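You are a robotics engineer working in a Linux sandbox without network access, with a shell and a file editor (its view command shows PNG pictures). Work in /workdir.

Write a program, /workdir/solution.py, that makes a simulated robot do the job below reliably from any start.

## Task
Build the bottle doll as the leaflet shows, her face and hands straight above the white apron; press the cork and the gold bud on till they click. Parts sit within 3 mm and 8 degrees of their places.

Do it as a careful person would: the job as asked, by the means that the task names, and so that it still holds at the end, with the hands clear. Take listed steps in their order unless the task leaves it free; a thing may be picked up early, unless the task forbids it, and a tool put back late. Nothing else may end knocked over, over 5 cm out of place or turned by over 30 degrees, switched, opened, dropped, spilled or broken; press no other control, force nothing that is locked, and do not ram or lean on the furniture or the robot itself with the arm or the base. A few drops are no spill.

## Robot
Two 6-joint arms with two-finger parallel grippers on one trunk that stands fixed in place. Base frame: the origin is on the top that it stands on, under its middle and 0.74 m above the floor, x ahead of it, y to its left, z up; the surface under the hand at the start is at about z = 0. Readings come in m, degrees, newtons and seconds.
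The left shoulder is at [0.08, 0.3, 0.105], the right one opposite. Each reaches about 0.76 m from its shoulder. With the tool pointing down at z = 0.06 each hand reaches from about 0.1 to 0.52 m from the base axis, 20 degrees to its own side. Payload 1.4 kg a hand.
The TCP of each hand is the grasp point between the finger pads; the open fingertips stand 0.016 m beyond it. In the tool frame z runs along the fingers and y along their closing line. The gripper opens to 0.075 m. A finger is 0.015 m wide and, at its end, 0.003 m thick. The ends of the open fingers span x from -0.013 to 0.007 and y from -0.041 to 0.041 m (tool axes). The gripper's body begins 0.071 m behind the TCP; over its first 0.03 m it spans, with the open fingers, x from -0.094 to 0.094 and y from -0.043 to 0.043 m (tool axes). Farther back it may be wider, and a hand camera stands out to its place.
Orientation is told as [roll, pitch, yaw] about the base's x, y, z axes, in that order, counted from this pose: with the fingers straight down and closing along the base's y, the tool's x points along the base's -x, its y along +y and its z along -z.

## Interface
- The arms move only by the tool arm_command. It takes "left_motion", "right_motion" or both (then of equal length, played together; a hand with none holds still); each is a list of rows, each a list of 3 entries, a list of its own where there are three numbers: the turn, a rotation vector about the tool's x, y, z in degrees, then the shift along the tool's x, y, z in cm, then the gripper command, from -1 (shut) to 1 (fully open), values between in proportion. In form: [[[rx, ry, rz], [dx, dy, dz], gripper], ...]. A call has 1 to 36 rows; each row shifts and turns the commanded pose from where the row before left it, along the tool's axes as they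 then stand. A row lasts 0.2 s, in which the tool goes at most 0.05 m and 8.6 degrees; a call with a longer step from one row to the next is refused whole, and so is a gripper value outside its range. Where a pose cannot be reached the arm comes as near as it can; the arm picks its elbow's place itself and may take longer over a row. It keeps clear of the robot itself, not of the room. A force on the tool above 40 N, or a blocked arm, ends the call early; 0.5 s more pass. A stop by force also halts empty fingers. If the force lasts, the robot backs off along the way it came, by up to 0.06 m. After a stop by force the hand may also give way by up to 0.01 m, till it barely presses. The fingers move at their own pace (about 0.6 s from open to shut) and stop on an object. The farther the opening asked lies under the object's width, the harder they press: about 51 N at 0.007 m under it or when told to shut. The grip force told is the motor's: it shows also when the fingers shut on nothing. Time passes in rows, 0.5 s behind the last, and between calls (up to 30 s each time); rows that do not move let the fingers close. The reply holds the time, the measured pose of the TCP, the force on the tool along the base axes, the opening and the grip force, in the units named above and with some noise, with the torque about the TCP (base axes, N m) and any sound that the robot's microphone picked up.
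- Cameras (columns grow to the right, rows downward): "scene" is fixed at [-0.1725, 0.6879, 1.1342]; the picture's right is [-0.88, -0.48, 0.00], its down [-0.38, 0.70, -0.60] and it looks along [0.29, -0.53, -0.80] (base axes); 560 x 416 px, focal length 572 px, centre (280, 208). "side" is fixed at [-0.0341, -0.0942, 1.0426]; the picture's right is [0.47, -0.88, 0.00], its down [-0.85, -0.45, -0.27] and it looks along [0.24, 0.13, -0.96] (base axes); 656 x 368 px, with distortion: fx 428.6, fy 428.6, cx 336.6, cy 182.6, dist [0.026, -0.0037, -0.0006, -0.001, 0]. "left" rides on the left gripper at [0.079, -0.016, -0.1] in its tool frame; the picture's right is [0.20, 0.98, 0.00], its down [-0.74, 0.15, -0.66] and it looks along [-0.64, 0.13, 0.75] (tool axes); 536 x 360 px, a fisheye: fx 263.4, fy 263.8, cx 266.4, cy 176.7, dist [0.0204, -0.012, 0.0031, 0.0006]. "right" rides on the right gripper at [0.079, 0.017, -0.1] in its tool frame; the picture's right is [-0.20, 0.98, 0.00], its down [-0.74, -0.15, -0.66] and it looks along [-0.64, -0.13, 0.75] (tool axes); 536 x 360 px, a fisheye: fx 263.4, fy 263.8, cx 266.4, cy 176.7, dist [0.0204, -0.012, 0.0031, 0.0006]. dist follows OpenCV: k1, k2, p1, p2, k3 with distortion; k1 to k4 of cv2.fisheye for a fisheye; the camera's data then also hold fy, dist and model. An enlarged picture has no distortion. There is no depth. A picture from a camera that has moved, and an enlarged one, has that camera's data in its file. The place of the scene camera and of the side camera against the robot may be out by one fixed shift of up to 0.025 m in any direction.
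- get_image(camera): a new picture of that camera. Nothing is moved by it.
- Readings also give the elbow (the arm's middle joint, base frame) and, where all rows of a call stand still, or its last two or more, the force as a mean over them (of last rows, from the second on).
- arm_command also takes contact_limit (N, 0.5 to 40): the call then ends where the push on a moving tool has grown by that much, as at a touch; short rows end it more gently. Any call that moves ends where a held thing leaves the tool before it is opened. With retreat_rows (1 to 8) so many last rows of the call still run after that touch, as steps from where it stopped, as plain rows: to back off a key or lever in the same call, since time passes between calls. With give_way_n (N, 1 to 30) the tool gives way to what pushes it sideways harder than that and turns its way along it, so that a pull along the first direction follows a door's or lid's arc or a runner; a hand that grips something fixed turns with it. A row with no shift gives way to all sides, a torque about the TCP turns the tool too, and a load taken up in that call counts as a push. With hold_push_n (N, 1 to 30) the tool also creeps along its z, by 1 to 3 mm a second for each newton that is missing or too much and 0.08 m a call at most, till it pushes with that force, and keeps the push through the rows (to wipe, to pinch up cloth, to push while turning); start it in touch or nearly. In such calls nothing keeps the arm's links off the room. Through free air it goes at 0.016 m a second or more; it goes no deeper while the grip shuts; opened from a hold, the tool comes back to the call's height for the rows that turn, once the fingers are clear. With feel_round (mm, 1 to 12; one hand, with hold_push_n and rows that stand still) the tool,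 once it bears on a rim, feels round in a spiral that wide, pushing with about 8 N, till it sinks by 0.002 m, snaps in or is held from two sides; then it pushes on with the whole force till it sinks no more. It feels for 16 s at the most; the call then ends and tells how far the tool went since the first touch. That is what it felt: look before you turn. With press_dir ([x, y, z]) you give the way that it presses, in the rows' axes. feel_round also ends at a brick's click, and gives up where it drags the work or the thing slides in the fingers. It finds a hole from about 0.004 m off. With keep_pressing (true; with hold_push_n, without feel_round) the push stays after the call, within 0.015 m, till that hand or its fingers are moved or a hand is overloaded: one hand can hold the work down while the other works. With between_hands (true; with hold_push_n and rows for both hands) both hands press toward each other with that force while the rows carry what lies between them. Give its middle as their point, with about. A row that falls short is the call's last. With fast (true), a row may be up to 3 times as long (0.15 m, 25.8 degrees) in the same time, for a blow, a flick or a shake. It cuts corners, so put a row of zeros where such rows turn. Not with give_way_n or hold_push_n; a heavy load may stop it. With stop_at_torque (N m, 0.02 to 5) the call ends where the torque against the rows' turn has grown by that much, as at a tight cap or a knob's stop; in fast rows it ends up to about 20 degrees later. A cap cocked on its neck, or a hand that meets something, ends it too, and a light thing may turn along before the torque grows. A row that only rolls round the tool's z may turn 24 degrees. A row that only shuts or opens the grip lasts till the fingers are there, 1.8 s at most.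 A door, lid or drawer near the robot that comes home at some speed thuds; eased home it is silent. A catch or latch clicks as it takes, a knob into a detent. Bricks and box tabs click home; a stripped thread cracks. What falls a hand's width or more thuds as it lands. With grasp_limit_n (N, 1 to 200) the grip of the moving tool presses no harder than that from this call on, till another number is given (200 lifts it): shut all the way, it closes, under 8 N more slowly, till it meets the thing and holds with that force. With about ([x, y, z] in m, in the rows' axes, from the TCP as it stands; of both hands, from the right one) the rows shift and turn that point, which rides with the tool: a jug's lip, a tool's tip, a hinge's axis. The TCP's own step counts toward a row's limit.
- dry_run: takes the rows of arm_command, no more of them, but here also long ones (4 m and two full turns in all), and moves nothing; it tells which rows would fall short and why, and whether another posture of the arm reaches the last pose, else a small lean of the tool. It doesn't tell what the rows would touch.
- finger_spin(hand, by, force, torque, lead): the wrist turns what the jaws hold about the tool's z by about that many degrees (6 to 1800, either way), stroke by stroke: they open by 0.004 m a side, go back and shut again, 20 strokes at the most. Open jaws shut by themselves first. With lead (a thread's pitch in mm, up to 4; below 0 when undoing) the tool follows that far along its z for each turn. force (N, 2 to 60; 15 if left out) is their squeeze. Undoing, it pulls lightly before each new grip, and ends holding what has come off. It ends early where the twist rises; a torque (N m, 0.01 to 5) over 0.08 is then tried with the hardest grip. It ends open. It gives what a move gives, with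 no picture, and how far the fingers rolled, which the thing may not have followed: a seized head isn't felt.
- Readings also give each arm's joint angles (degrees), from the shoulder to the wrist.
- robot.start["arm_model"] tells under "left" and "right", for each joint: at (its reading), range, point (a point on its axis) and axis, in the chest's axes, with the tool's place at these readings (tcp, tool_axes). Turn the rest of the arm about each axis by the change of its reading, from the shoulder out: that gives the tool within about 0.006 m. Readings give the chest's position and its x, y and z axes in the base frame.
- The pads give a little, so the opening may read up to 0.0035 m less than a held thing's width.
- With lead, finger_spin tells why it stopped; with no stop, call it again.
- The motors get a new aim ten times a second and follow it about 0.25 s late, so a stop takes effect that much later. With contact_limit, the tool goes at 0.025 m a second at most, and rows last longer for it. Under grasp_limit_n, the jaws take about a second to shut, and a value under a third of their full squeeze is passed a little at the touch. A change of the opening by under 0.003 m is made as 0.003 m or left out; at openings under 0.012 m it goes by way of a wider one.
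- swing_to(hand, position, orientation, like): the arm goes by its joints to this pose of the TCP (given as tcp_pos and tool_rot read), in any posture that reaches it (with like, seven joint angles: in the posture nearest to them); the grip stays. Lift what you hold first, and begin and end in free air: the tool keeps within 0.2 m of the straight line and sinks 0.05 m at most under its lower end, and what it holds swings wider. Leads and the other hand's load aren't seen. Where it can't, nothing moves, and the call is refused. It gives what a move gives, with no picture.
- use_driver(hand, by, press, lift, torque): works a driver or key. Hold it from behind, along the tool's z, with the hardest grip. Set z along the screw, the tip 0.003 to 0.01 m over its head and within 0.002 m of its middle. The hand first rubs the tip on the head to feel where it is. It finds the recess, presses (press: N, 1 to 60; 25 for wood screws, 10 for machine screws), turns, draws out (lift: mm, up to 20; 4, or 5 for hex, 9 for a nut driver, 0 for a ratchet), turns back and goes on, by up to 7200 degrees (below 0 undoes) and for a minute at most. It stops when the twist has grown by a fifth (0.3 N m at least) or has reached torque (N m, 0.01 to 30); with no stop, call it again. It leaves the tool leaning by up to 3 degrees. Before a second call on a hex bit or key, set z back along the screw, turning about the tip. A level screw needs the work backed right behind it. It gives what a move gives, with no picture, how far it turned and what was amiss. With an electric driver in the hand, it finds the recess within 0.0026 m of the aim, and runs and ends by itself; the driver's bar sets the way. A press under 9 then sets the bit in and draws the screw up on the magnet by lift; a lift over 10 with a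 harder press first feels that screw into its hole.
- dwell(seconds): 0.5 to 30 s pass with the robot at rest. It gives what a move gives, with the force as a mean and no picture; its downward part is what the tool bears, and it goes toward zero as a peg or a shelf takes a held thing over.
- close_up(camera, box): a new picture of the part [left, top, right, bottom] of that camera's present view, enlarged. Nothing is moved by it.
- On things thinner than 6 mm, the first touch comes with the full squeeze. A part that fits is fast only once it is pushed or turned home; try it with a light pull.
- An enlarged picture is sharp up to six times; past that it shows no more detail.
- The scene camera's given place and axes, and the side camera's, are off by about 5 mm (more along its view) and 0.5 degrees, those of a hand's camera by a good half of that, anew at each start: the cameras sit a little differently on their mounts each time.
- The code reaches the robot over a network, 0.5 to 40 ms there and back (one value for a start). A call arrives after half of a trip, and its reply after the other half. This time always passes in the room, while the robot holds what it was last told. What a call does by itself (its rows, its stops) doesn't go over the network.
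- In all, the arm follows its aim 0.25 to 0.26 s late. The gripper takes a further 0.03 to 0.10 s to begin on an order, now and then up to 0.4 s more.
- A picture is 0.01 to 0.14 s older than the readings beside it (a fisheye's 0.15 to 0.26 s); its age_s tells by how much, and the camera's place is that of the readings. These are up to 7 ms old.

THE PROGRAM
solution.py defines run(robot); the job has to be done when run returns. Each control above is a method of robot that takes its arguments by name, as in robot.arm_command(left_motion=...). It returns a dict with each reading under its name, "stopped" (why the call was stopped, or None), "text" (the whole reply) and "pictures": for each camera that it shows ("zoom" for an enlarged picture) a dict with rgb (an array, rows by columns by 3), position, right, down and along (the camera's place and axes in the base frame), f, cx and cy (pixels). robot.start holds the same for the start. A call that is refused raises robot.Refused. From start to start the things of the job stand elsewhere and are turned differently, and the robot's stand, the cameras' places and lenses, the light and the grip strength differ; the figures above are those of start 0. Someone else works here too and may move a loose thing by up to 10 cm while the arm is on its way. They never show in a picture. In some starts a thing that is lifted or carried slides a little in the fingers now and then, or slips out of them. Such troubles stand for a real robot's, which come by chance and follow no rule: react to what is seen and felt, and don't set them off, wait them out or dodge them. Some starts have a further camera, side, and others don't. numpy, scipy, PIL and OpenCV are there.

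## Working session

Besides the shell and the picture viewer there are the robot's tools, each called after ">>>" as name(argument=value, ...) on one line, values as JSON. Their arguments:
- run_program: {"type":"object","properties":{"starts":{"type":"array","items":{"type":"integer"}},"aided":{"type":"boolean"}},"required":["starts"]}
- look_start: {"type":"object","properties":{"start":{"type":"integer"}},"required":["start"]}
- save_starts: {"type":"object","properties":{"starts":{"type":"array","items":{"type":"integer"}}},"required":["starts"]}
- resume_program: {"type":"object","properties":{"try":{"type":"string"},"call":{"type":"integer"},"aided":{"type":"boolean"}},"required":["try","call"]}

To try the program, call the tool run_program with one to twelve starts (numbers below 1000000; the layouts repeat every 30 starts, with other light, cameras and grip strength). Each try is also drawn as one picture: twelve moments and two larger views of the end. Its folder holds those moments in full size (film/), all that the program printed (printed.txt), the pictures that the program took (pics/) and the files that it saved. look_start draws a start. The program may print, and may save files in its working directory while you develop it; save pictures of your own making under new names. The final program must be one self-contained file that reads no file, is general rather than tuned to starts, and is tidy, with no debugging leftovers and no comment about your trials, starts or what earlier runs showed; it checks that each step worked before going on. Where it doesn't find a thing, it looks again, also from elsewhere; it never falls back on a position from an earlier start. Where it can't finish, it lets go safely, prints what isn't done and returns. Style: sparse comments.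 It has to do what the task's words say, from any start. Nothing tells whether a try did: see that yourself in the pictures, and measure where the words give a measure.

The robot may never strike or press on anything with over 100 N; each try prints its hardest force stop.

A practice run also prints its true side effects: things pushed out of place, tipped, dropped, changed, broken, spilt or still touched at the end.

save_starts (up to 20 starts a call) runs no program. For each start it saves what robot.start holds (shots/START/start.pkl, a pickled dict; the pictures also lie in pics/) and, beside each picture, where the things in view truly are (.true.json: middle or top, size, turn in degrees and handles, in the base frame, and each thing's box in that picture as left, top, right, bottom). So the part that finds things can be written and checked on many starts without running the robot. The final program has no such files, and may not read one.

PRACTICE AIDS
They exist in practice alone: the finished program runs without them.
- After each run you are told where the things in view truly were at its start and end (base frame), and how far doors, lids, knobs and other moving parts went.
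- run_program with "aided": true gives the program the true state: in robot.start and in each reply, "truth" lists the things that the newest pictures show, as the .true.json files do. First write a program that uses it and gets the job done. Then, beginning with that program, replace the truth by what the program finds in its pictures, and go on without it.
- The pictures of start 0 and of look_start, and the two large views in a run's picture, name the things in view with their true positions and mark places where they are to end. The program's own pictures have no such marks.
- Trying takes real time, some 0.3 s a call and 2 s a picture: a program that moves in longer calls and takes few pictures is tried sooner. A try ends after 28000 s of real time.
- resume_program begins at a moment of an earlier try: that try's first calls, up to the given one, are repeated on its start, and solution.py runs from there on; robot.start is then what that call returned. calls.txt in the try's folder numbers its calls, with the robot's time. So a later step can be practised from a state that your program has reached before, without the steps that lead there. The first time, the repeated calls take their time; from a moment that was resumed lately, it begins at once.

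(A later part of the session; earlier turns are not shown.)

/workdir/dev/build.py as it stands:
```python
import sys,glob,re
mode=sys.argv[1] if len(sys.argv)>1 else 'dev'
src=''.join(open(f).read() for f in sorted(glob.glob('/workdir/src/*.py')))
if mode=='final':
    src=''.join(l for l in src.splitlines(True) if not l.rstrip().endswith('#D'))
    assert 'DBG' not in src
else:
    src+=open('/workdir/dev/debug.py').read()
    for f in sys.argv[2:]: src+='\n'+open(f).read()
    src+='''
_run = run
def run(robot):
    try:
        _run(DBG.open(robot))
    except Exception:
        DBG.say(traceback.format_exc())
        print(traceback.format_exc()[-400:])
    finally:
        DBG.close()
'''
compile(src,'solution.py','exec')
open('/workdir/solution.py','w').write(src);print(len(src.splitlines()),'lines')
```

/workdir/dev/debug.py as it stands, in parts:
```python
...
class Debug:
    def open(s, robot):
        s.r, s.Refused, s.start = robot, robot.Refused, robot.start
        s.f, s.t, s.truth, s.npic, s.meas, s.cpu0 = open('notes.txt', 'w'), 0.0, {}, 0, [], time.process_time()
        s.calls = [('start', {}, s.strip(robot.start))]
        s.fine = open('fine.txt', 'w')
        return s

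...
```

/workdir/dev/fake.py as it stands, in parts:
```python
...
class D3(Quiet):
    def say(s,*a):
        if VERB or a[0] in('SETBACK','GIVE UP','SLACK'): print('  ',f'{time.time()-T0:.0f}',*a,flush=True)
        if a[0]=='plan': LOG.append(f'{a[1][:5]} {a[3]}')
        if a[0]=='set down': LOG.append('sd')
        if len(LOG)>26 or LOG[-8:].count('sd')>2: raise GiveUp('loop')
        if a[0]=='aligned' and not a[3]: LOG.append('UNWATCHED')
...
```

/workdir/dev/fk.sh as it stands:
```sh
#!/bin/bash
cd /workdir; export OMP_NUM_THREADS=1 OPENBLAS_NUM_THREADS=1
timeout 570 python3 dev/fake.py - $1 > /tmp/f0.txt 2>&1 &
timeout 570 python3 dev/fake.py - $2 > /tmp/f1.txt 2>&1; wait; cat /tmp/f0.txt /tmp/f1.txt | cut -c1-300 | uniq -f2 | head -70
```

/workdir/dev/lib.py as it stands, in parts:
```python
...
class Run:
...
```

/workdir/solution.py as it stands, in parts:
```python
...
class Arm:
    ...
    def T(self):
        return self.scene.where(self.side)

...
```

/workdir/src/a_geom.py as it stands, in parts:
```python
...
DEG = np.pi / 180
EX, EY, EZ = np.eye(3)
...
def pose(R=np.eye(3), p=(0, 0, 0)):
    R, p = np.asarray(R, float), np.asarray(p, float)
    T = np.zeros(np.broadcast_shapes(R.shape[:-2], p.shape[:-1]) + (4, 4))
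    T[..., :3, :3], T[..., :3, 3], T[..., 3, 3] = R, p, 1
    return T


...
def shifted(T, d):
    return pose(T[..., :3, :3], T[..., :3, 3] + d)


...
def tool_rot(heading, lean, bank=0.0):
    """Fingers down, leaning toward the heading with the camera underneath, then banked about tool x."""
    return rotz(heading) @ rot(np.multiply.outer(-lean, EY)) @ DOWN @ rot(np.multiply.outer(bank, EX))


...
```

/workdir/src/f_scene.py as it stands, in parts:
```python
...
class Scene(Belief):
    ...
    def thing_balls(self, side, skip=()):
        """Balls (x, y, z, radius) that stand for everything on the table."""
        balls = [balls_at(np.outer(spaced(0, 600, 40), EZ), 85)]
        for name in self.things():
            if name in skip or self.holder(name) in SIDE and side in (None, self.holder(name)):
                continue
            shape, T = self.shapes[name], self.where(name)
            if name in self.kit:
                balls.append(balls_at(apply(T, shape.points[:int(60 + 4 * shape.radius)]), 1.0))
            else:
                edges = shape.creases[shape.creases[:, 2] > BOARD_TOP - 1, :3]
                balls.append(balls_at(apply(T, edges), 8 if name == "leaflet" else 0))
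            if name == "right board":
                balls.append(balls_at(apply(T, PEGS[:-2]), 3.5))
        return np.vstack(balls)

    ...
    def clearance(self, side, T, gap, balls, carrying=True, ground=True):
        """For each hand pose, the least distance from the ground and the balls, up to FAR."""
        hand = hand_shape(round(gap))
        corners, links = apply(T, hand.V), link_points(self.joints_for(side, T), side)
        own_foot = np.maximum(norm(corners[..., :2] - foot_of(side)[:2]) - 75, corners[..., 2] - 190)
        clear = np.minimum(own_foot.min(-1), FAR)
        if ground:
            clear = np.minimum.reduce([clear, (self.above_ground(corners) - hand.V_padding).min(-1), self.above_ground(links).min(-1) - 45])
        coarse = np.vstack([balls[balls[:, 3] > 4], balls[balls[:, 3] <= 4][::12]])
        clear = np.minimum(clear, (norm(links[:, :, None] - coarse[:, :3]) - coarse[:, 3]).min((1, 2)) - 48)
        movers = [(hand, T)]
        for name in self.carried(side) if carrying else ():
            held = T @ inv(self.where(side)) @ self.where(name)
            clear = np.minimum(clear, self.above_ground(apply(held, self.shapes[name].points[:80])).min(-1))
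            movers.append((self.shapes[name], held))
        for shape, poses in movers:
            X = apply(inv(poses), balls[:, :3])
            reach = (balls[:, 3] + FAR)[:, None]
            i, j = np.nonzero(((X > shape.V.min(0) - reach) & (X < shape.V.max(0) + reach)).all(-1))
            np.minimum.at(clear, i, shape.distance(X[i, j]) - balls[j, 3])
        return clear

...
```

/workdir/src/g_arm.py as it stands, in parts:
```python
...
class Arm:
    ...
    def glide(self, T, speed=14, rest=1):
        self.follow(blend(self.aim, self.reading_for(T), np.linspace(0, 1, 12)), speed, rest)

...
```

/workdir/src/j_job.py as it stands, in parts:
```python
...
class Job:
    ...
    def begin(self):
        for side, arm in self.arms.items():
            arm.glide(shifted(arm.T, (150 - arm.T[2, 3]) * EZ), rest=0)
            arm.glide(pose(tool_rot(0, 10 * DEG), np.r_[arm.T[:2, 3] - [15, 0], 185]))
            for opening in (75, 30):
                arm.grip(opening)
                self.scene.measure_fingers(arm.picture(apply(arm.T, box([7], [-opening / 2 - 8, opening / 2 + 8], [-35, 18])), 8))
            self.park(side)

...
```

View /tmp/a.png

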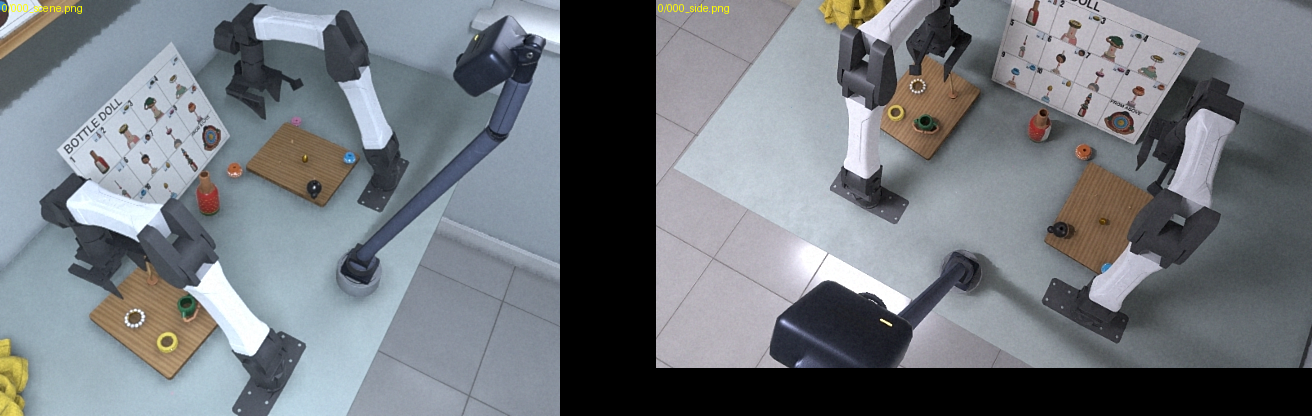

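```bash
cd /workdir && sed -i 's/balls_at(np.outer(spaced(0, 600, 40), EZ), 85)/balls_at(np.outer(spaced(0, 600, 30), EZ), 58)/; s/foot_of(side)\[:2\]) - 75, corners\[..., 2\] - 190)/foot_of(side)[:2]) - 58, corners[..., 2] - 180)/' src/f_scene.py && sed -i "s/LOG\[-8:\].count('sd')>2/LOG[-12:].count('sd')>3/" dev/fake.py && dev/fk.sh 0,2,5,10,11,12,13,14,15,16,17 6,25,18,19,20,23,24,26,28,29
```

```text
0 34s 497s 290 [310.   0.] t0, sd, sash 1.07, bodic 1.23, neckl 1.43, cork 0.62, head 1.19, pad 1.54, large 0.82, small None, t0, sd, small 1.03, bud 1.25
2 33s 504s 300 [310.   0.] t0, sd, sash 1.06, bodic 1.14, neckl 1.43, cork 0.62, head 1.14, pad 1.45, large None, t0, sd, large 0.84, small None, t109, sd, small 0.81, bud 1.12
5 30s 481s 286 [310.    0.1] t0, sd, sash 1.09, bodic 1.17, neckl 1.43, cork 0.62, head None, t34, sd, head 1.18, pad 1.65, large 0.75, small 1.01, bud 1.22
10 29s 487s 291 [310.  -0.] t0, sd, sash 1.06, bodic 1.14, neckl 1.43, cork 0.62, head None, t0, sd, head 0.86, pad 1.79, large 0.82, small 0.94, bud 1.28
11 33s 494s 291 [310.  -0.] t0, sd, sash 1.06, bodic 1.19, neckl 1.43, cork 0.62, head None, t0, sd, head 0.93, pad 1.49, large 0.96, small 1.08, bud 1.24
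12 26s 433s 263 [300.  10.] t0, sd, sash 1.05, bodic 1.15, neckl 1.43, cork 0.61, head 0.78, pad 1.69, large 0.8, small 0.93, bud 1.17
13 27s 448s 268 [310.   0.] t0, sd, sash 1.11, bodic 1.17, neckl 1.44, cork 0.63, head 1.19, pad 1.5, large 1.01, small 0.93, bud 1.14
14 27s 440s 265 [300.2  10.2] t0, sd, sash 1.06, bodic 1.28, neckl 1.43, cork 0.63, head 0.83, pad 1.44, large 0.73, small 0.93, bud 1.09
   24 SETBACK the small pot can't be gripped
15 24s 367s 221 [310.   0.] t0, sd, sash 1.06, bodic 1.27, neckl 1.43, cork 0.62, head 1.07, pad 1.53, large 0.74, small None, small None, FAIL small pot
   26 SETBACK the small pot can't be gripped
16 26s 381s 221 [310.   0.] t0, sd, sash 1.06, bodic 1.19, neckl 1.43, cork 0.62, head 1.45, pad 0.9, large 0.76, small None, small None, FAIL small pot
17 29s 476s 283 [300.  30.] t0, sd, sash 1.05, bodic 1.17, neckl 1.43, cork 0.62, head 1.05, pad 1.7, large 0.82, small None, t68, sd, small 0.61, bud 1.18
6 36s 525s 306 [310.   0.] t0, sd, sash 1.05, bodic 1.09, neckl 1.43, cork 0.62, head None, t37, sd, head None, t0, sd, head 0.97, pad 1.61, large 1.03, small 1.19, bud 1.22
25 29s 471s 281 [310.3   0.3] t0, sd, sash 1.04, bodic 1.16, neckl 1.43, cork 0.62, head None, t60, sd, head 0.7, pad 1.47, large 0.86, small 0.96, bud 1.09
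18 21s 451s 268 [310.   0.] t0, sd, sash 1.06, bodic 1.14, neckl 1.43, cork 0.62, head 1.07, pad 1.53, large 0.96, small 0.95, bud 1.18
19 25s 454s 271 [310.3   0.2] t0, sd, sash 1.04, bodic 1.2, neckl 1.42, cork 0.61, head 1.12, pad 1.07, large 0.78, small 1.13, bud 1.14
20 22s 445s 270 [300.3  49.7] t0, sd, sash 1.05, bodic 1.26, neckl 1.43, cork 0.62, head 0.93, pad 1.4, large 0.63, small 1.0, bud 1.12
23 30s 447s 268 [310.3  -0.3] t0, sd, sash 1.14, bodic 1.24, neckl 1.44, cork 0.64, head 1.49, pad 1.49, large 0.98, small 1.18, bud 1.11
24 31s 486s 288 [310.4   0.3] t0, sd, sash 1.06, bodic 1.13, neckl 1.43, cork 0.62, head 0.86, pad 1.06, large None, t66, sd, large 0.65, small 1.35, bud 1.16
26 25s 424s 259 [329. -18.] sash 1.06, bodic 1.16, neckl 1.42, cork 0.62, head 0.95, pad 1.07, large 1.1, small 0.93, bud 1.25
28 40s 516s 310 [300. -20.] t0, sd, sash 1.05, bodic 1.15, neckl 1.43, cork 0.62, head None, t97, sd, head None, t32, sd, head None, t0, sd, head 0.75, pad 1.58, large 0.81, small 0.96, bud 1.23
29 26s 431s 263 [300.  10.] t0, sd, sash 1.1, bodic 1.21, neckl 1.44, cork 0.63, head 1.26, pad 1.7, large 0.74, small 0.83, bud 1.15
```

```bash
cd /workdir && python3 dev/build.py dev
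```

```text
2246 lines
```

>>> run_program(starts=[12,14,29], aided=true)

```text
start 12: the program ran to its end; ended at 13 s after 7 calls; force stops 0; side effects: none; picture: runs/009_start12/film.png
truly, at the start (base frame, m): dress bottle middle [0.385, 0.005, 0.065], turned 11.0 degrees; yarn sash middle [0.278, 0.327, 0.023], turned 100.0 degrees; bodice middle [0.309, 0.244, 0.032], turned -55.0 degrees; pearl necklace middle [0.372, 0.343, 0.023], turned 100.0 degrees; doll head middle [0.305, -0.188, 0.036], turned -116.0 degrees; yarn pad middle [0.227, -0.195, 0.022], turned 71.0 degrees; large water pot middle [0.348, -0.354, 0.032], turned -133.0 degrees; small water pot middle [0.348, -0.088, 0.011], turned 39.0 degrees; long-stemmed cork middle [0.422, 0.261, 0.066], turned 100.0 degrees; gold bud middle [0.311, -0.265, 0.029], turned 111.0 degrees; bodice board middle [0.35, 0.294, 0.009], turned -80.0 degrees; bead board middle [0.315, -0.264, 0.014], turned -69.0 degrees; doll leaflet middle [0.602, 0.05, 0.133], turned -90.0 degrees; yellow t-shirt middle [0.533, 0.619, 0.032], its own corners (two of the hem, then the upper outer ends) [[0.454, 0.615, 0.001], [0.526, 0.623, 0.001], [0.582, 0.521, 0.001], [0.478, 0.696, 0.001]], the middle of its top edge [0.617, 0.596, 0.005], 21% lying open
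truly, at the end (base frame, m): dress bottle middle [0.385, 0.005, 0.065], turned 11.0 degrees; yarn sash middle [0.278, 0.327, 0.023], turned 100.0 degrees; bodice middle [0.309, 0.244, 0.032], turned -55.0 degrees; pearl necklace middle [0.372, 0.343, 0.023], turned 100.0 degrees; doll head middle [0.305, -0.188, 0.036], turned -116.0 degrees; yarn pad middle [0.227, -0.195, 0.022], turned 71.0 degrees; large water pot middle [0.348, -0.354, 0.032], turned -133.0 degrees; small water pot middle [0.348, -0.088, 0.011], turned 39.0 degrees; long-stemmed cork middle [0.422, 0.261, 0.066], turned 100.0 degrees; gold bud middle [0.311, -0.265, 0.029], turned 111.0 degrees; bead board middle [0.315, -0.264, 0.014], turned -69.0 degrees; bodice board middle [0.35, 0.294, 0.009], turned -80.0 degrees; yellow t-shirt middle [0.533, 0.619, 0.032], its own corners (two of the hem, then the upper outer ends) [[0.454, 0.615, 0.001], [0.526, 0.623, 0.001], [0.582, 0.521, 0.001], [0.478, 0.696, 0.001]], the middle of its top edge [0.617, 0.596, 0.005], 21% lying open; doll leaflet middle [0.602, 0.05, 0.133], turned -90.0 degrees
Stopped: the right arm stopped: right hand out of reach, approached as far as the arm can. Not done: bottle, sash, bodice, necklace, cork, head, pad, large pot, small pot, bud

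start 14: the program ran to its end; ended at 14 s after 7 calls; force stops 0; side effects: none; picture: runs/009_start14/film.png
truly, at the start (base frame, m): dress bottle middle [0.311, 0.071, 0.065], turned 132.0 degrees; yarn sash middle [0.305, 0.387, 0.023], turned 101.0 degrees; bodice middle [0.337, 0.304, 0.032], turned -54.0 degrees; pearl necklace middle [0.398, 0.405, 0.023], turned 101.0 degrees; doll head middle [0.5, -0.095, 0.036], turned -4.0 degrees; yarn pad middle [0.472, -0.2, 0.022], turned 58.0 degrees; large water pot middle [0.478, -0.267, 0.032], turned 125.0 degrees; small water pot middle [0.373, -0.144, 0.029], turned -6.0 degrees; long-stemmed cork middle [0.45, 0.323, 0.066], turned 101.0 degrees; gold bud middle [0.39, -0.182, 0.029], turned 84.0 degrees; bodice board middle [0.377, 0.355, 0.009], turned -79.0 degrees; bead board middle [0.395, -0.182, 0.014], turned -96.0 degrees; doll leaflet middle [0.654, 0.069, 0.133], turned -94.0 degrees; yellow t-shirt middle [0.583, 0.669, 0.032], its own corners (two of the hem, then the upper outer ends) [[0.504, 0.665, 0.001], [0.576, 0.673, 0.001], [0.632, 0.571, 0.001], [0.528, 0.746, 0.001]], the middle of its top edge [0.667, 0.646, 0.005], 21% lying open
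truly, at the end (base frame, m): dress bottle middle [0.311, 0.071, 0.065], turned 132.0 degrees; yarn sash middle [0.305, 0.387, 0.023], turned 101.0 degrees; bodice middle [0.337, 0.304, 0.032], turned -54.0 degrees; pearl necklace middle [0.398, 0.405, 0.023], turned 101.0 degrees; doll head middle [0.5, -0.095, 0.036], turned -4.0 degrees; yarn pad middle [0.472, -0.2, 0.022], turned 58.0 degrees; large water pot middle [0.478, -0.267, 0.032], turned 125.0 degrees; small water pot middle [0.373, -0.144, 0.029], turned -6.0 degrees; long-stemmed cork middle [0.45, 0.323, 0.066], turned 101.0 degrees; gold bud middle [0.39, -0.182, 0.029], turned 84.0 degrees; bead board middle [0.395, -0.182, 0.014], turned -96.0 degrees; bodice board middle [0.377, 0.355, 0.009], turned -79.0 degrees; yellow t-shirt middle [0.583, 0.669, 0.032], its own corners (two of the hem, then the upper outer ends) [[0.504, 0.665, 0.001], [0.576, 0.673, 0.001], [0.632, 0.571, 0.001], [0.528, 0.746, 0.001]], the middle of its top edge [0.667, 0.646, 0.005], 21% lying open; doll leaflet middle [0.654, 0.069, 0.133], turned -94.0 degrees
Stopped: the right arm stopped: right hand out of reach, approached as far as the arm can. Not done: bottle, sash, bodice, necklace, cork, head, pad, large pot, small pot, bud

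start 29: the program ran to its end; ended at 14 s after 7 calls; force stops 0; side effects: none; picture: runs/009_start29/film.png
truly, at the start (base frame, m): dress bottle middle [0.387, 0.047, 0.065], turned -96.0 degrees; yarn sash middle [0.254, 0.38, 0.023], turned 97.0 degrees; bodice middle [0.279, 0.296, 0.032], turned -58.0 degrees; pearl necklace middle [0.348, 0.391, 0.023], turned 97.0 degrees; doll head middle [0.309, -0.097, 0.036], turned 38.0 degrees; yarn pad middle [0.212, -0.194, 0.022], turned 166.0 degrees; large water pot middle [0.436, -0.215, 0.032], turned -128.0 degrees; small water pot middle [0.416, -0.3, 0.029], turned 73.0 degrees; long-stemmed cork middle [0.393, 0.306, 0.066], turned 97.0 degrees; gold bud middle [0.317, -0.188, 0.029], turned 75.0 degrees; bodice board middle [0.323, 0.343, 0.009], turned -83.0 degrees; bead board middle [0.322, -0.189, 0.014], turned -105.0 degrees; doll leaflet middle [0.603, 0.142, 0.133], turned -94.0 degrees; yellow t-shirt middle [0.533, 0.669, 0.032], its own corners (two of the hem, then the upper outer ends) [[0.454, 0.665, 0.001], [0.526, 0.673, 0.001], [0.582, 0.571, 0.001], [0.478, 0.746, 0.001]], the middle of its top edge [0.617, 0.646, 0.005], 21% lying open
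truly, at the end (base frame, m): dress bottle middle [0.387, 0.047, 0.065], turned -96.0 degrees; yarn sash middle [0.254, 0.38, 0.023], turned 97.0 degrees; bodice middle [0.279, 0.296, 0.032], turned -58.0 degrees; pearl necklace middle [0.348, 0.391, 0.023], turned 97.0 degrees; doll head middle [0.309, -0.097, 0.036], turned 38.0 degrees; yarn pad middle [0.212, -0.194, 0.022], turned 166.0 degrees; large water pot middle [0.436, -0.215, 0.032], turned -128.0 degrees; small water pot middle [0.416, -0.3, 0.029], turned 73.0 degrees; long-stemmed cork middle [0.393, 0.306, 0.066], turned 97.0 degrees; gold bud middle [0.317, -0.188, 0.029], turned 75.0 degrees; bead board middle [0.322, -0.189, 0.014], turned -105.0 degrees; bodice board middle [0.323, 0.343, 0.009], turned -83.0 degrees; doll leaflet middle [0.603, 0.142, 0.133], turned -94.0 degrees; yellow t-shirt middle [0.533, 0.669, 0.032], its own corners (two of the hem, then the upper outer ends) [[0.454, 0.665, 0.001], [0.526, 0.673, 0.001], [0.582, 0.571, 0.001], [0.478, 0.746, 0.001]], the middle of its top edge [0.617, 0.646, 0.005], 21% lying open
Stopped: the right arm stopped: right hand out of reach, approached as far as the arm can. Not done: bottle, sash, bodice, necklace, cork, head, pad, large pot, small pot, bud
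```

```bash
cd /workdir && cat runs/009_start12/fine.txt | cut -c1-300; cat > /tmp/t.py <<'E'
exec(open('/workdir/dev/lib.py').read())
r=Run('runs/009_start12')
for c in r.calls:
    if 'left_tcp_pos' in c[2]: print(c[0],list(c[1]),c[2]['right_tcp_pos'],c[2]['right_tool_rot'],c[2]['right_joint angles'],c[2]['left_joint angles'])
print(r.calls[-1][2]['text'])
E
python3 /tmp/t.py
```

```text
[3 8s c5]    see p1 l fingers sc 0.72 n 376 pt 1.00 su -1.0 d 6.7 0.2 
[5 10s c6]    see p2 l fingers sc 0.69 n 271 pt 1.00 su -1.0 d 0.3 0.1 
[7 13s c6]   reply: None [('right hand out of reach, approached as far as the arm can', 'row 5 (row 5: joint 4 at its end (1 is at the shoulder); short by 0.005 m and 0.0 degrees)')]
[7 13s c6] GIVE UP the right arm stopped: right hand out of reach, approached as far as the arm can
[7 13s c6] end; pictures 2
start [] [0.3974, -0.2966, 0.119] [0.3, 2.0, 0.0] [0.4, 26.5, 0.0, 73.5, 81.9, 89.7, 0.4] [0.3, 26.2, 0.0, 71.6, 83.6, 89.7, 0.4]
arm_command ['left_motion'] [0.3974, -0.2964, 0.119] [0.3, 2.0, 0.0] [0.4, 26.5, 0.0, 73.5, 81.9, 89.7, 0.4] [0.3, 26.3, 0.0, 67.5, 87.4, 89.7, 0.4]
arm_command ['left_motion'] [0.3974, -0.2965, 0.119] [0.3, 2.0, 0.0] [0.4, 26.5, 0.0, 73.5, 81.9, 89.7, 0.4] [0.3, 13.9, 0.0, 74.4, 82.2, 90.0, 0.3]
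arm_command ['left_motion'] [0.3974, -0.2964, 0.119] [0.3, 2.0, 0.0] [0.4, 26.5, 0.0, 73.5, 81.9, 89.7, 0.4] [0.4, 13.9, 0.0, 74.4, 82.3, 90.1, 0.4]
arm_command ['left_motion'] [0.3974, -0.2964, 0.119] [0.3, 2.0, 0.0] [0.4, 26.5, 0.0, 73.5, 81.9, 89.7, 0.4] [-21.9, -13.6, 0.0, 89.5, 71.5, 78.2, -18.4]
arm_command ['right_motion'] [0.3975, -0.2965, 0.1439] [0.3, 1.5, 0.0] [0.4, 26.8, 0.0, 67.3, 87.4, 89.7, 0.4] [-21.9, -13.6, 0.0, 89.5, 71.5, 78.2, -18.4]
t: 13.4
left_tcp_pos: [0.3226, 0.3836, 0.2549]
left_tool_rot: [0.4, -34.4, 0.0]
left_contact_force: [1.2, -0.5, 1.0]
left_ft_torque: [-0.01, 0.03, 0.03]
left_finger_gap: 0.0303
left_gripper_force: 0.1
left_joint angles: [-21.9, -13.6, 0.0, 89.5, 71.5, 78.2, -18.4]
left_elbow: [0.0209, 0.2839, 0.362]
right_tcp_pos: [0.3975, -0.2965, 0.1439]
right_tool_rot: [0.3, 1.5, 0.0]
right_contact_force: [-1.6, 0.6, -0.7]
right_ft_torque: [-0.01, -0.05, 0.02]
right_finger_gap: 0.075
right_gripper_force: 0.0
right_joint angles: [0.4, 26.8, 0.0, 67.3, 87.4, 89.7, 0.4]
right_elbow: [0.199, -0.299, 0.3411]
right hand out of reach, approached as far as the arm can: row 5 (row 5: joint 4 at its end (1 is at the shoulder); short by 0.005 m and 0.0 degrees)
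right joints allow a turn about the tool's z of: [120.0, -120.0]
chest position: [0.0, -0.0, 0.1049]
chest axes: [[1.0, 0.0, 0.0], [0.0, 1.0, 0.0], [0.0, 0.0, 1.0]]
```

```bash
cd /workdir && python3 - <<'E'
p='src/j_job.py';s=open(p).read()
s=s.replace('''            arm.glide(shifted(arm.T, (150 - arm.T[2, 3]) * EZ), rest=0)
''','''            arm.glide(pose(tool_rot(0, 4 * DEG), np.r_[arm.T[:2, 3], 150]), rest=0)
''')
open(p,'w').write(s)
E
python3 dev/build.py dev; rm -rf runs/009*
```

```text
2246 lines
```

>>> run_program(starts=[12,29], aided=true)

```text
start 12: the program ran to its end; ended at 238 s after 135 calls; force stops 0; side effects: none; picture: runs/010_start12/film.png
truly, at the start (base frame, m): dress bottle middle [0.385, 0.005, 0.065], turned 11.0 degrees; yarn sash middle [0.278, 0.327, 0.023], turned 100.0 degrees; bodice middle [0.309, 0.244, 0.032], turned -55.0 degrees; pearl necklace middle [0.372, 0.343, 0.023], turned 100.0 degrees; doll head middle [0.305, -0.188, 0.036], turned -116.0 degrees; yarn pad middle [0.227, -0.195, 0.022], turned 71.0 degrees; large water pot middle [0.348, -0.354, 0.032], turned -133.0 degrees; small water pot middle [0.348, -0.088, 0.011], turned 39.0 degrees; long-stemmed cork middle [0.422, 0.261, 0.066], turned 100.0 degrees; gold bud middle [0.311, -0.265, 0.029], turned 111.0 degrees; bodice board middle [0.35, 0.294, 0.009], turned -80.0 degrees; bead board middle [0.315, -0.264, 0.014], turned -69.0 degrees; doll leaflet middle [0.602, 0.05, 0.133], turned -90.0 degrees; yellow t-shirt middle [0.533, 0.619, 0.032], its own corners (two of the hem, then the upper outer ends) [[0.454, 0.615, 0.001], [0.526, 0.623, 0.001], [0.582, 0.521, 0.001], [0.478, 0.696, 0.001]], the middle of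 its top edge [0.617, 0.596, 0.005], 21% lying open
truly, at the end (base frame, m): dress bottle middle [0.3, 0.011, 0.065], turned -106.0 degrees; yarn sash middle [0.3, 0.011, 0.085], turned 67.0 degrees; bodice middle [0.309, 0.244, 0.032], turned -55.0 degrees; pearl necklace middle [0.372, 0.343, 0.023], turned 100.0 degrees; doll head middle [0.305, -0.188, 0.036], turned -116.0 degrees; yarn pad middle [0.227, -0.195, 0.022], turned 71.0 degrees; large water pot middle [0.348, -0.354, 0.032], turned -133.0 degrees; small water pot middle [0.348, -0.088, 0.011], turned 39.0 degrees; long-stemmed cork middle [0.422, 0.261, 0.066], turned 100.0 degrees; gold bud middle [0.311, -0.265, 0.029], turned 111.0 degrees; bead board middle [0.315, -0.264, 0.014], turned -69.0 degrees; doll leaflet middle [0.602, 0.05, 0.133], turned -90.0 degrees; bodice board middle [0.35, 0.294, 0.009], turned -80.0 degrees
Stopped: the sash won't go on. Not done: sash, bodice, necklace, cork, head, pad, large pot, small pot, bud

start 29: the program ran to its end; ended at 218 s after 130 calls; force stops 0; side effects: doll bottle is still touched; picture: runs/010_start29/film.png
truly, at the start (base frame, m): dress bottle middle [0.387, 0.047, 0.065], turned -96.0 degrees; yarn sash middle [0.254, 0.38, 0.023], turned 97.0 degrees; bodice middle [0.279, 0.296, 0.032], turned -58.0 degrees; pearl necklace middle [0.348, 0.391, 0.023], turned 97.0 degrees; doll head middle [0.309, -0.097, 0.036], turned 38.0 degrees; yarn pad middle [0.212, -0.194, 0.022], turned 166.0 degrees; large water pot middle [0.436, -0.215, 0.032], turned -128.0 degrees; small water pot middle [0.416, -0.3, 0.029], turned 73.0 degrees; long-stemmed cork middle [0.393, 0.306, 0.066], turned 97.0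 degrees; gold bud middle [0.317, -0.188, 0.029], turned 75.0 degrees; bodice board middle [0.323, 0.343, 0.009], turned -83.0 degrees; bead board middle [0.322, -0.189, 0.014], turned -105.0 degrees; doll leaflet middle [0.603, 0.142, 0.133], turned -94.0 degrees; yellow t-shirt middle [0.533, 0.669, 0.032], its own corners (two of the hem, then the upper outer ends) [[0.454, 0.665, 0.001], [0.526, 0.673, 0.001], [0.582, 0.571, 0.001], [0.478, 0.746, 0.001]], the middle of its top edge [0.617, 0.646, 0.005], 21% lying open
truly, at the end (base frame, m): dress bottle middle [0.309, 0.0, 0.065], turned -50.0 degrees; yarn sash middle [0.309, 0.0, 0.085], turned -3.0 degrees; bodice middle [0.279, 0.296, 0.032], turned -58.0 degrees; pearl necklace middle [0.348, 0.391, 0.023], turned 97.0 degrees; doll head middle [0.309, -0.097, 0.036], turned 38.0 degrees; yarn pad middle [0.212, -0.194, 0.022], turned 166.0 degrees; large water pot middle [0.436, -0.215, 0.032], turned -128.0 degrees; small water pot middle [0.416, -0.3, 0.029], turned 73.0 degrees; long-stemmed cork middle [0.393, 0.306, 0.066], turned 97.0 degrees; gold bud middle [0.317, -0.188, 0.029], turned 75.0 degrees; bead board middle [0.322, -0.189, 0.014], turned -105.0 degrees; doll leaflet middle [0.603, 0.142, 0.133], turned -94.0 degrees; bodice board middle [0.323, 0.343, 0.009], turned -83.0 degrees
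Stopped: the sash won't go on. Not done: sash, bodice, necklace, cork, head, pad, large pot, small pot, bud
```

```bash
cd /workdir && cut -c1-220 runs/010_start12/fine.txt | grep -v candidate | head -120
```

```text
[3 8s c5]    see p1 l fingers sc 0.72 n 376 pt 1.00 su -1.0 d 6.7 0.2 
[5 10s c6]    see p2 l fingers sc 0.69 n 271 pt 1.00 su -1.0 d 0.3 0.1 
[9 15s c6]    see p3 r fingers sc 0.68 n 378 pt 1.00 su -1.0 d 4.4 0.2 
[11 17s c6]    see p4 r fingers sc 0.75 n 252 pt 1.00 su -1.0 d 0.7 0.3 
[32 54s c7] board left board 0.44350576
[32 54s c7] board right board 0.4902891
[32 54s c8]    see p12 l left board sc 0.70 n 144 pt 0.84 su 1.3 d 3.6 2.9 off[-1.   1.3 -0. ] tilt 0.0/0 dyaw 0.8
[32 54s c8]    see p12 l left board sc 0.61 n 212 pt 0.73 su 1.6 d 6.2 0.6 off[ 0.2  0.6 -0. ] tilt 0.0/0 dyaw -0.3
[32 54s c8]    see p12 l left board sc 0.67 n 135 pt 0.81 su 2.3 d 4.1 1.0 off[ 2.  -0.1 -0. ] tilt 0.0/0 dyaw -0.3
[32 54s c8]    see p12 l left board sc 0.71 n 170 pt 0.85 su 1.7 d 3.3 0.6 off[ 1.1 -1.1 -0. ] tilt 0.0/0 dyaw -0.6
[32 54s c8]    see p12 r right board sc 0.60 n 229 pt 0.72 su 0.8 d 3.9 0.6 off[ 1.3  0.8 -0. ] tilt 0.0/0 dyaw -0.4
[32 54s c8]    see p12 r right board sc 0.60 n 145 pt 0.72 su 1.2 d 2.9 0.4 off[ 1.7  0.7 -0. ] tilt 0.0/0 dyaw -0.4
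[32 54s c8]    see p12 r right board sc 0.54 n 197 pt 0.64 su 2.9 d 3.5 0.6 off[ 1.3  0.6 -0. ] tilt 0.0/0 dyaw -0.4
[32 54s c8]    see p12 r right board sc 0.67 n 114 pt 0.80 su 2.2 d 3.5 0.7 off[ 2.   0.7 -0. ] tilt 0.0/0 dyaw -0.4
[32 54s c8]    see p12 l left board sc 0.71 n 144 pt 0.85 su 0.4 d 1.3 0.7 off[-0.  -2.4 -0. ] tilt 0.0/0 dyaw -0.4
[32 54s c8]    see p12 l left board sc 0.68 n 135 pt 0.81 su 1.0 d 3.8 1.0 off[ 2.5 -1.8  0. ] tilt 0.0/0 dyaw -1.2
[32 54s c8]    see p12 l left board sc 0.61 n 213 pt 0.73 su 2.3 d 4.9 0.4 off[ 1.8 -0.7 -0. ] tilt 0.0/0 dyaw -0.5
[32 54s c9]    see p12 l left board sc 0.70 n 170 pt 0.84 su 1.4 d 2.8 0.6 off[ 1.  -1.3 -0. ] tilt 0.0/0 dyaw -0.8
[32 54s c9]    see p12 r right board sc 0.60 n 229 pt 0.72 su 0.2 d 1.2 0.4 off[ 1.4  1.2 -0. ] tilt 0.0/0 dyaw -0.7
[32 54s c9]    see p12 r right board sc 0.60 n 145 pt 0.72 su 1.1 d 2.6 0.3 off[ 1.8  1.1 -0. ] tilt 0.0/0 dyaw -0.3
[32 54s c9]    see p12 r right board sc 0.54 n 197 pt 0.64 su 2.8 d 3.2 0.6 off[ 1.4  0.9 -0. ] tilt 0.0/0 dyaw -0.3
[32 54s c9]    see p12 r right board sc 0.66 n 114 pt 0.80 su 2.0 d 3.1 0.7 off[ 2.   0.7 -0. ] tilt 0.0/0 dyaw -0.3
[32 54s c9]    see p12 l right board sc 0.54 n 263 pt 0.65 su 1.3 d 8.8 0.9 off[ 1.2 -1.1 -0. ] tilt 0.0/0 dyaw -0.4
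[32 54s c9]    see p12 r left board sc 0.64 n 228 pt 0.77 su 2.7 d 2.4 0.4 off[ 1.7  1.5 -0. ] tilt 0.0/0 dyaw -0.4
[32 54s c12] leaflet 1.7559721
[34 63s c14] identify bottle [(1.04, 0.52, 2), (1.05, 0.58, 1), (1.0, 0.56, 1), (0.94, 0.5, 2), (0.84, 0.46, 1), (-0.21, 0.18, 94), (-0.03, 0.19, 82), (0.17, 0.2, 77), (0.13, 0.22, 77), (0.47, 0.14, 95)]
[34 63s c14]    see p13 l bottle sc 0.58 n 256 pt 0.82 su -2.0 d 0.0 0.0 off[ 2.6 -1.   2.3] tilt 1.4/0 dyaw 55.0
[34 63s c14] found bottle off[ 2.8 -2.1  0. ] tilt 0.1/0 dyaw 54.3
[36 68s c15]    see p14 l cork sc 0.66 n 293 pt 0.93 su 0.9 d 2.0 0.2 off[0.9 0.5 0.3] tilt 0.1/0
[38 72s c17] identify sash [(0.55, 0.06, 12), (0.52, 0.04, 61), (0.46, 0.01, 40), (0.53, 0.06, 42), (0.49, 0.06, 59), (0.48, 0.03, 55), (0.5, 0.05, 61), (0.29, 0.03, 69), (0.43, 0.04, 100), (0.43, 0.05, 85)]
[38 72s c17]    see p15 l sash sc 0.06 n 390 pt 0.87 su -2.0 UNSEEN d 0.0 0.0 
[40 77s c18] identify sash [(1.08, 0.58, 2), (0.41, 0.24, 55), (0.5, 0.28, 55), (0.41, 0.31, 105), (0.43, 0.28, 68), (0.35, 0.32, 75), (0.51, 0.15, 29), (0.54, 0.19, 20), (0.32, 0.08, 51), (0.36, 0.2, 74)]
[40 77s c18]    see p16 l sash sc 0.58 n 395 pt 0.91 su -2.0 d 0.0 0.0 off[0.2 1.  2.3] tilt 1.8/0
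[40 77s c18] found sash off[1.2 1.5 0. ] tilt 0.1/0
[42 80s c20] identify bodice [(1.07, 0.59, 1), (0.12, 0.18, 42), (0.28, 0.19, 36), (0.29, 0.16, 71), (0.51, 0.15, 95), (0.1, 0.11, 115), (0.38, 0.1, 53), (0.56, 0.15, 35), (0.49, 0.15, 151), (0.26, 0.12, 98)]
[42 80s c20]    see p17 l bodice sc 0.59 n 339 pt 0.80 su -2.0 d 0.0 0.0 off[-0.7  1.1  1.5] tilt 0.5/0 dyaw -0.3
[42 80s c20] found bodice off[-0.1  1.   0. ] tilt 0.0/0 dyaw -0.3
[44 84s c22] identify necklace [(0.62, 0.23, 5), (0.67, 0.26, 179), (0.2, 0.18, 55), (0.4, 0.37, 107), (0.08, 0.2, 122), (0.49, 0.19, 169), (0.55, 0.25, 9), (0.35, 0.34, 108), (0.08, 0.19, 146), (0.02, 0.22, 65)]
[44 84s c22]    see p18 l necklace sc 0.26 n 328 pt 0.73 su -2.0 UNSEEN d 0.0 0.0 
[46 89s c23] identify necklace [(-6269794.73, 0.02, 12), (-4808021.49, 0.02, 161), (-4718263.76, 0.01, 99), (-5182234.66, 0.03, 122), (-5538494.17, 0.0, 69), (-5161901.49, 0.01, 123), (-6102719.73, 0.01, 139), (-6144156.
[46 89s c23]    see p19 l necklace sc 0.01 n 170 pt 0.13 su -2.0 UNSEEN d 0.0 0.0 
[48 93s c25] identify head [(0.82, 0.47, 1), (0.6, 0.34, 90), (0.62, 0.22, 111), (0.54, 0.16, 51), (0.76, 0.32, 93), (0.61, 0.17, 125), (0.32, 0.22, 97), (0.43, 0.25, 97), (0.51, 0.16, 134), (0.57, 0.26, 106)]
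[48 93s c25]    see p20 r head sc 0.47 n 336 pt 0.87 su -2.0 d 0.0 0.0 off[-3.5 -2.8  5.6] tilt 1.0/0 dyaw -0.0
[48 93s c25] found head off[-2.3 -1.7  0.1] tilt 0.1/0 dyaw -0.0
[50 98s c27] identify pad [(1.01, 0.5, 4), (0.79, 0.33, 16), (0.74, 0.37, 20), (0.68, 0.44, 72), (0.56, 0.57, 36), (0.7, 0.44, 108), (1.01, 0.51, 4), (0.59, 0.37, 106), (0.76, 0.41, 56), (0.8, 0.66, 41)]
[50 98s c27]    see p21 r pad sc 0.51 n 228 pt 0.96 su -2.0 d 0.0 0.0 off[-0.1  0.2 -0.3] tilt 4.2/0
[50 98s c27] found pad off[ 0.6  0.3 -0. ] tilt 0.1/0
[52 102s c29] identify large pot [(1.15, 0.68, 0), (0.5, 0.15, 144), (0.43, 0.16, 117), (0.47, 0.17, 139), (0.56, 0.21, 135), (0.6, 0.17, 25), (0.66, 0.23, 166), (0.53, 0.14, 158), (0.59, 0.17, 107), (0.55, 0.16, 65)]
[52 102s c29]    see p22 r large pot sc 0.68 n 241 pt 0.75 su -2.0 d 0.0 0.0 off[-0.2 -0.7  2.1] tilt 0.3/0
[52 102s c29] found large pot off[ 0.1 -1.   0. ] tilt 0.0/0
[55 111s c31] identify small pot [(1.11, 0.65, 1), (0.67, 0.17, 140), (0.69, 0.23, 105), (0.68, 0.2, 137), (0.6, 0.14, 143), (0.56, 0.19, 37), (0.65, 0.19, 172), (0.51, 0.14, 79), (0.54, 0.13, 95), (0.56, 0.17, 65)]
[55 111s c31]    see p23 l small pot sc 0.65 n 248 pt 0.75 su -2.0 d 0.0 0.0 off[-0.7  0.1  5.5] tilt 0.6/0
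[55 111s c31] found small pot off[-0.7  0.3  0. ] tilt 0.0/0
[57 115s c32] identify bud [(0.9, 0.54, 2), (0.91, 0.51, 65), (0.91, 0.51, 65), (0.41, 0.2, 130), (0.95, 0.52, 64), (0.67, 0.24, 126), (0.89, 0.54, 2), (0.62, 0.19, 92), (0.56, 0.23, 127), (0.6, 0.19, 71)]
[57 115s c32]    see p24 r bud sc 0.52 n 170 pt 0.86 su -2.0 d 0.0 0.0 off[-6.   0.1  1.6] tilt 63.8/0
[57 115s c32] found bud off[-6.   0.1  1.6] tilt 63.8/0
[61 124s c34]    see p25 l bottle sc 0.54 n 332 pt 0.81 su 1.6 d 1.9 7.6 off[0.9 0.3 0. ] tilt 0.3/0 dyaw 62.2
[63 126s c34]    see p26 l bottle sc 0.51 n 332 pt 0.79 su 1.4 d 0.6 2.5 off[0.4 0.6 0. ] tilt 0.3/0 dyaw 64.3
[68 132s c34] grasp bottle left open 47 off[0.4 0.6 0. ] tilt 0.3/0 dyaw 64.3 miss [-0.4  0.2  0. ] lag [-0.7  0.3  1.8]
[69 134s c34] gap 24.6
[72 137s c35]    see p27 l bottle sc 0.45 n 301 pt 0.74 su 0.3 d 0.3 0.3 off[ 0.1  1.1 -0.1] tilt 2.2/3 dyaw 64.3
[72 137s c35] held bottle [ 0.5  0.  -0.1 -0.  -0.   0.5] off[ 0.1  1.1 -0.1] tilt 2.2/3 dyaw 64.3
[74 142s c36]    see p28 l bottle sc 0.39 n 300 pt 0.73 su 0.2 d 0.1 0.1 off[0.5 1.1 0.4] tilt 2.7/4 dyaw 63.9
[78 149s c36]   reply: None [('left hand out of reach, approached as far as the arm can', "row 1 (row 1: the arm can't take that pose from this posture; short by 0.0 m and 3.0 degrees)")]
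[78 149s c36] SETBACK the left arm stopped: left hand out of reach, approached as far as the arm can
[78 149s c36] DONE bottle
[78 149s c36] plan sash left 1.07
[82 157s c37]    see p29 l sash sc 0.57 n 376 pt 0.90 su 1.4 d 1.3 8.2 off[0.9 1.5 0.1] tilt 0.2/0
[84 159s c38]    see p30 l sash sc 0.52 n 286 pt 0.89 su 1.2 d 0.9 0.3 off[1.3 1.7 0.1] tilt 0.2/0
[85 161s c38] grasp sash left open 63 off[1.3 1.7 0.1] tilt 0.2/0 miss [-9.8 -7.9  0.7] lag [-6.6 11.4 -3. ]
[86 163s c38] gap 38.1
[89 167s c38]    see p31 l sash sc 0.50 n 373 pt 0.87 LOOSE su 3.0 d 8.5 0.5 off[ 1.   2.6 -0.1] tilt 0.9/1
[89 167s c38] held sash [11.3 -0.2 -2.1 -0.5  0.4 -0.4] off[ 1.   2.6 -0.1] tilt 0.9/1
[91 170s c39]    see p32 r bottle sc 0.40 n 310 pt 0.54 su 2.2 d 5.4 9.6 off[1.4 0.8 0. ] tilt 0.7/0 dyaw 73.7
[94 178s c40]    see p33 l sash sc 0.53 n 373 pt 0.79 su 0.6 d 0.2 0.4 off[0.3 4.  0.2] tilt 0.5/1
[94 178s c40]    see p33 l bottle sc 0.51 n 212 pt 0.84 su 2.6 d 2.6 0.9 off[ 2.   2.1 -0.3] tilt 0.5/0 dyaw 74.3
[95 178s c40]    see p34 r sash sc 0.63 n 57 pt 0.93 su 2.7 d 5.8 1.4 off[1.9 1.9 0.3] tilt 0.3/1
[95 178s c40]    see p34 r bottle sc 0.52 n 160 pt 0.80 su 1.6 d 3.1 0.3 off[ 1.9  2.1 -0.1] tilt 0.5/0 dyaw 74.2
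[97 182s c41]    see p35 l sash sc 0.52 n 372 pt 0.79 su 0.6 d 0.4 0.3 off[ 1.9  2.4 -0.4] tilt 0.9/1
[97 182s c41]    see p35 l bottle sc 0.51 n 137 pt 0.85 su 1.5 d 0.8 0.5 off[ 2.1  2.1 -0.2] tilt 0.4/0 dyaw 74.2
[98 182s c41]    see p36 r sash sc 0.72 n 96 pt 0.88 su 0.8 d 0.3 0.7 off[ 2.   2.  -0.2] tilt 0.9/1
[98 182s c41]    see p36 r bottle sc 0.50 n 151 pt 0.78 su 2.1 d 2.4 0.3 off[ 2.1  2.5 -0.2] tilt 0.4/0 dyaw 74.1
[99 184s c41] aligned sash watched True [ -0.2  -0.2 132.4] lag [-4.6 11.4 -1.1] off[1.6 2.6 0.3] tilt 0.6/1 | off[ 2.1  2.5 -0.2] tilt 0.4/0 dyaw 74.1
[100 184s c41] lower 128.9 2.9 [-0.1  0.4] lag [-4.9 11.4 -4. ] [-0.2, -0.1, 1.7]
[101 186s c41] lower 125.4 0.3 [-0.5  0.1] lag [-5.3 11.1 -4.3] [0.5, 0.1, 0.7]
[102 187s c41] lower 121.9 0.7 [-0.6 -0.1] lag [-5.1 11.  -5. ] [-0.1, 0.3, 0.2]
[103 189s c41] lower 107.9 -2.6 [ 0.6 -0.5] lag [-4.8 11.3 -2.4] [0.1, -0.4, 1.2]
[104 191s c41] lower 93.9 0.4 [-0.  -0.2] lag [-4.7 11.2 -2.8] [-0.3, -0.9, 0.6]
[105 192s c41] lower 88.9 0.0 [-0.2 -0.7] lag [-4.5 10.5 -2.8] [-0.4, 0.1, -0.5]
[106 193s c41] lower 83.9 2.8 [-0.3  0.4] lag [-4.2 11.1 -5.6] [0.2, 0.9, 1.1]
[106 193s c41] SETBACK the sash sticks
[111 203s c42]    see p37 r bottle sc 0.40 n 307 pt 0.54 su 1.5 d 2.0 1.0 off[ 2.4  3.  -0.3] tilt 0.5/0 dyaw 73.5
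[113 207s c43]    see p38 l sash sc 0.56 n 373 pt 0.82 su 0.9 d 0.6 0.2 off[2.  3.5 0. ] tilt 0.5/1
[113 207s c43]    see p38 l bottle sc 0.50 n 222 pt 0.86 su 1.0 d 0.4 0.6 off[ 2.6  3.3 -0.3] tilt 0.4/0 dyaw 73.6
[114 207s c43]    see p39 r sash sc 0.58 n 63 pt 0.91 su 3.0 d 4.7 1.2 off[ 2.7  3.1 -0.2] tilt 0.4/1
[114 207s c43]    see p39 r bottle sc 0.51 n 161 pt 0.78 su 2.1 d 2.3 0.2 off[ 3.   3.1 -0.2] tilt 0.4/0 dyaw 73.5
[116 210s c44]    see p40 l sash sc 0.54 n 371 pt 0.81 su 0.9 d 0.6 0.2 off[ 2.8  2.6 -0.3] tilt 0.5/1
[116 210s c44]    see p40 l bottle sc 0.52 n 147 pt 0.87 su 2.0 d 1.0 0.8 off[ 2.8  3.2 -0.3] tilt 0.3/0 dyaw 73.9
[117 210s c44]    see p41 r sash sc 0.72 n 159 pt 0.86 su 2.0 d 0.9 1.0 off[ 3.1  2.4 -0.5] tilt 0.4/1
[117 210s c44]    see p41 r bottle sc 0.51 n 149 pt 0.78 su 1.5 d 1.8 0.1 off[ 2.7  3.1 -0.2] tilt 0.3/0 dyaw 73.8
[118 212s c44] aligned sash watched True [  1.5   0.1 131.7] lag [-5.5 11.2  0.1] off[ 2.8  2.4 -0.5] tilt 0.4/1 | off[ 2.7  3.1 -0.2] tilt 0.3/0 dyaw 73.8
[119 214s c44] lower 128.2 1.0 [-0.1 -0.4] lag [-4.6 11.4 -0.9] [0.8, -2.0, 0.0]
[120 215s c44] lower 124.7 2.0 [0.4 0.4] lag [-4.2 12.2 -3. ] [-3.2, 3.3, -1.9]
[121 216s c44] lower 121.2 0.8 [0.4 0.4] lag [-5.2 12.  -3.8] [-0.6, 1.7, -0.2]
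[122 218s c44] lower 107.2 -1.7 [-0.3 -0.1] lag [-6.  11.4 -2.1] [1.4, -0.7, 1.2]
[123 220s c44] lower 93.2 0.3 [-0.8 -0.1] lag [-5.3 11.7 -2.3] [1.1, -0.4, 0.7]
[124 221s c44] lower 88.2 1.5 [-0.6  0.3] lag [-5.7 11.4 -3.8] [0.5, -0.4, -0.3]
[125 222s c44] lower 83.2 0.7 [-0.5 -0.2] lag [-5.9 11.1 -4.5] [-0.1, -0.7, 0.7]
[126 223s c44] lower 80.2 -0.1 [-0.3 -0.4] lag [-5.8 10.7 -4.4] [0.6, 1.1, 1.8]
[127 225s c44] seated sash [2.9 0.8 1.7 0. ] False | off[ 1.7  4.1 -1.2] tilt 0.3/1 dyaw 73.8
[131 230s c45]    see p42 r bottle sc 0.44 n 242 pt 0.49 su 1.5 d 0.8 0.7 off[ 3.4  4.1 -0.1] tilt 0.3/0 dyaw 73.2
[132 230s c45]    see p43 r sash sc 0.50 n 106 pt 0.91 su 1.2 d 2.4 0.6 off[ 3.6  4.2 -0.3] tilt 0.6/0
[135 238s c55] SETBACK the left arm finds no free way
[135 238s c78] SETBACK the left arm finds no free way
[135 238s c99] SETBACK the left arm finds no free way
[135 238s c120] SETBACK the left arm finds no free way
[135 238s c143] SETBACK the left arm finds no free way
[135 238s c167] SETBACK the left arm finds no free way
[135 238s c195] SETBACK the left arm finds no free way
[135 238s c222] SETBACK the left arm finds no free way
```

```bash
cd /workdir && cut -c1-200 runs/010_start29/notes.txt | head -40
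```

```text
[34 64s c15] found bottle off[ 4.4 -2.3  0. ] tilt 0.1/0 dyaw -1.4
[38 70s c17] found sash off[-0.8  0.5  0.1] tilt 0.1/0
[40 74s c20] found bodice off[ 0.  -0.2  0. ] tilt 0.0/0 dyaw -0.5
[52 103s c29] found pad off[ 0.6 -0.3  0.1] tilt 0.1/0
[54 107s c31] found large pot off[-1.6 -1.1  0. ] tilt 0.0/0
[56 111s c32] found small pot off[-1.4 -2.   0. ] tilt 0.0/0
[58 115s c34] found bud off[-6.4  0.3  1.8] tilt 66.3/0
[66 128s c36] grasp bottle right open 47 off[ 3.4 -1.8 -0. ] tilt 0.2/0 dyaw -0.3 miss [0.  0.4 0. ] lag [ 0.5 -0.2 -3.1]
[67 130s c36] gap 24.5
[70 133s c37] held bottle [ 1.  -0.  -0.7 -0.3 -0.4 -0.2] off[ 2.4 -0.4 -0.2] tilt 2.6/3 dyaw 0.1
[79 147s c38] set down bottle off[ 1.9 -0.7  0. ] tilt 0.1/0 dyaw 0.7
[79 147s c38] DONE bottle
[79 147s c39] plan sash left 1.09
[90 163s c40] grasp sash left open 63 off[-1.8 -0.1 -0. ] tilt 0.2/0 miss [-0.6  0.3  0.1] lag [-3.8 -1.1 -0.7]
[91 165s c40] gap 40.7
[94 168s c40] held sash [ 0.8  0.2 -0.9 -0.2  0.9 -0.4] off[-1.8  0.  -0.2] tilt 1.4/1
[113 194s c43] aligned sash watched True [ -0.1  -0.1 132.8] lag [ 1.  -0.7  0. ] off[ 4.1 -0.8 -1.2] tilt 0.2/1 | off[ 3.1  0.2 -0. ] tilt 0.1/0 dyaw 0.4
[122 205s c44] seated sash [0.2 2.5 0.2 0. ] False | off[ 3.1  0.2 -0. ] tilt 0.1/0 dyaw 0.4
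[130 218s c58] SETBACK the left arm finds no free way
[130 218s c76] SETBACK the left arm finds no free way
[130 218s c95] SETBACK the left arm finds no free way
[130 218s c118] SETBACK the left arm finds no free way
[130 218s c139] SETBACK the left arm finds no free way
[130 218s c161] SETBACK the left arm finds no free way
[130 218s c182] SETBACK the left arm finds no free way
[130 218s c209] SETBACK the left arm finds no free way
[130 218s c237] SETBACK the left arm finds no free way
[130 218s c263] SETBACK the left arm finds no free way
[130 218s c291] SETBACK the left arm finds no free way
[130 218s c316] SETBACK the left arm finds no free way
[130 218s c342] SETBACK the left arm finds no free way
[130 218s c366] SETBACK the left arm finds no free way
[130 218s c387] SETBACK the left arm finds no free way
[130 218s c406] SETBACK the left arm finds no free way
[130 218s c406] GIVE UP the sash won't go on
[130 218s c406] end; pictures 39
```

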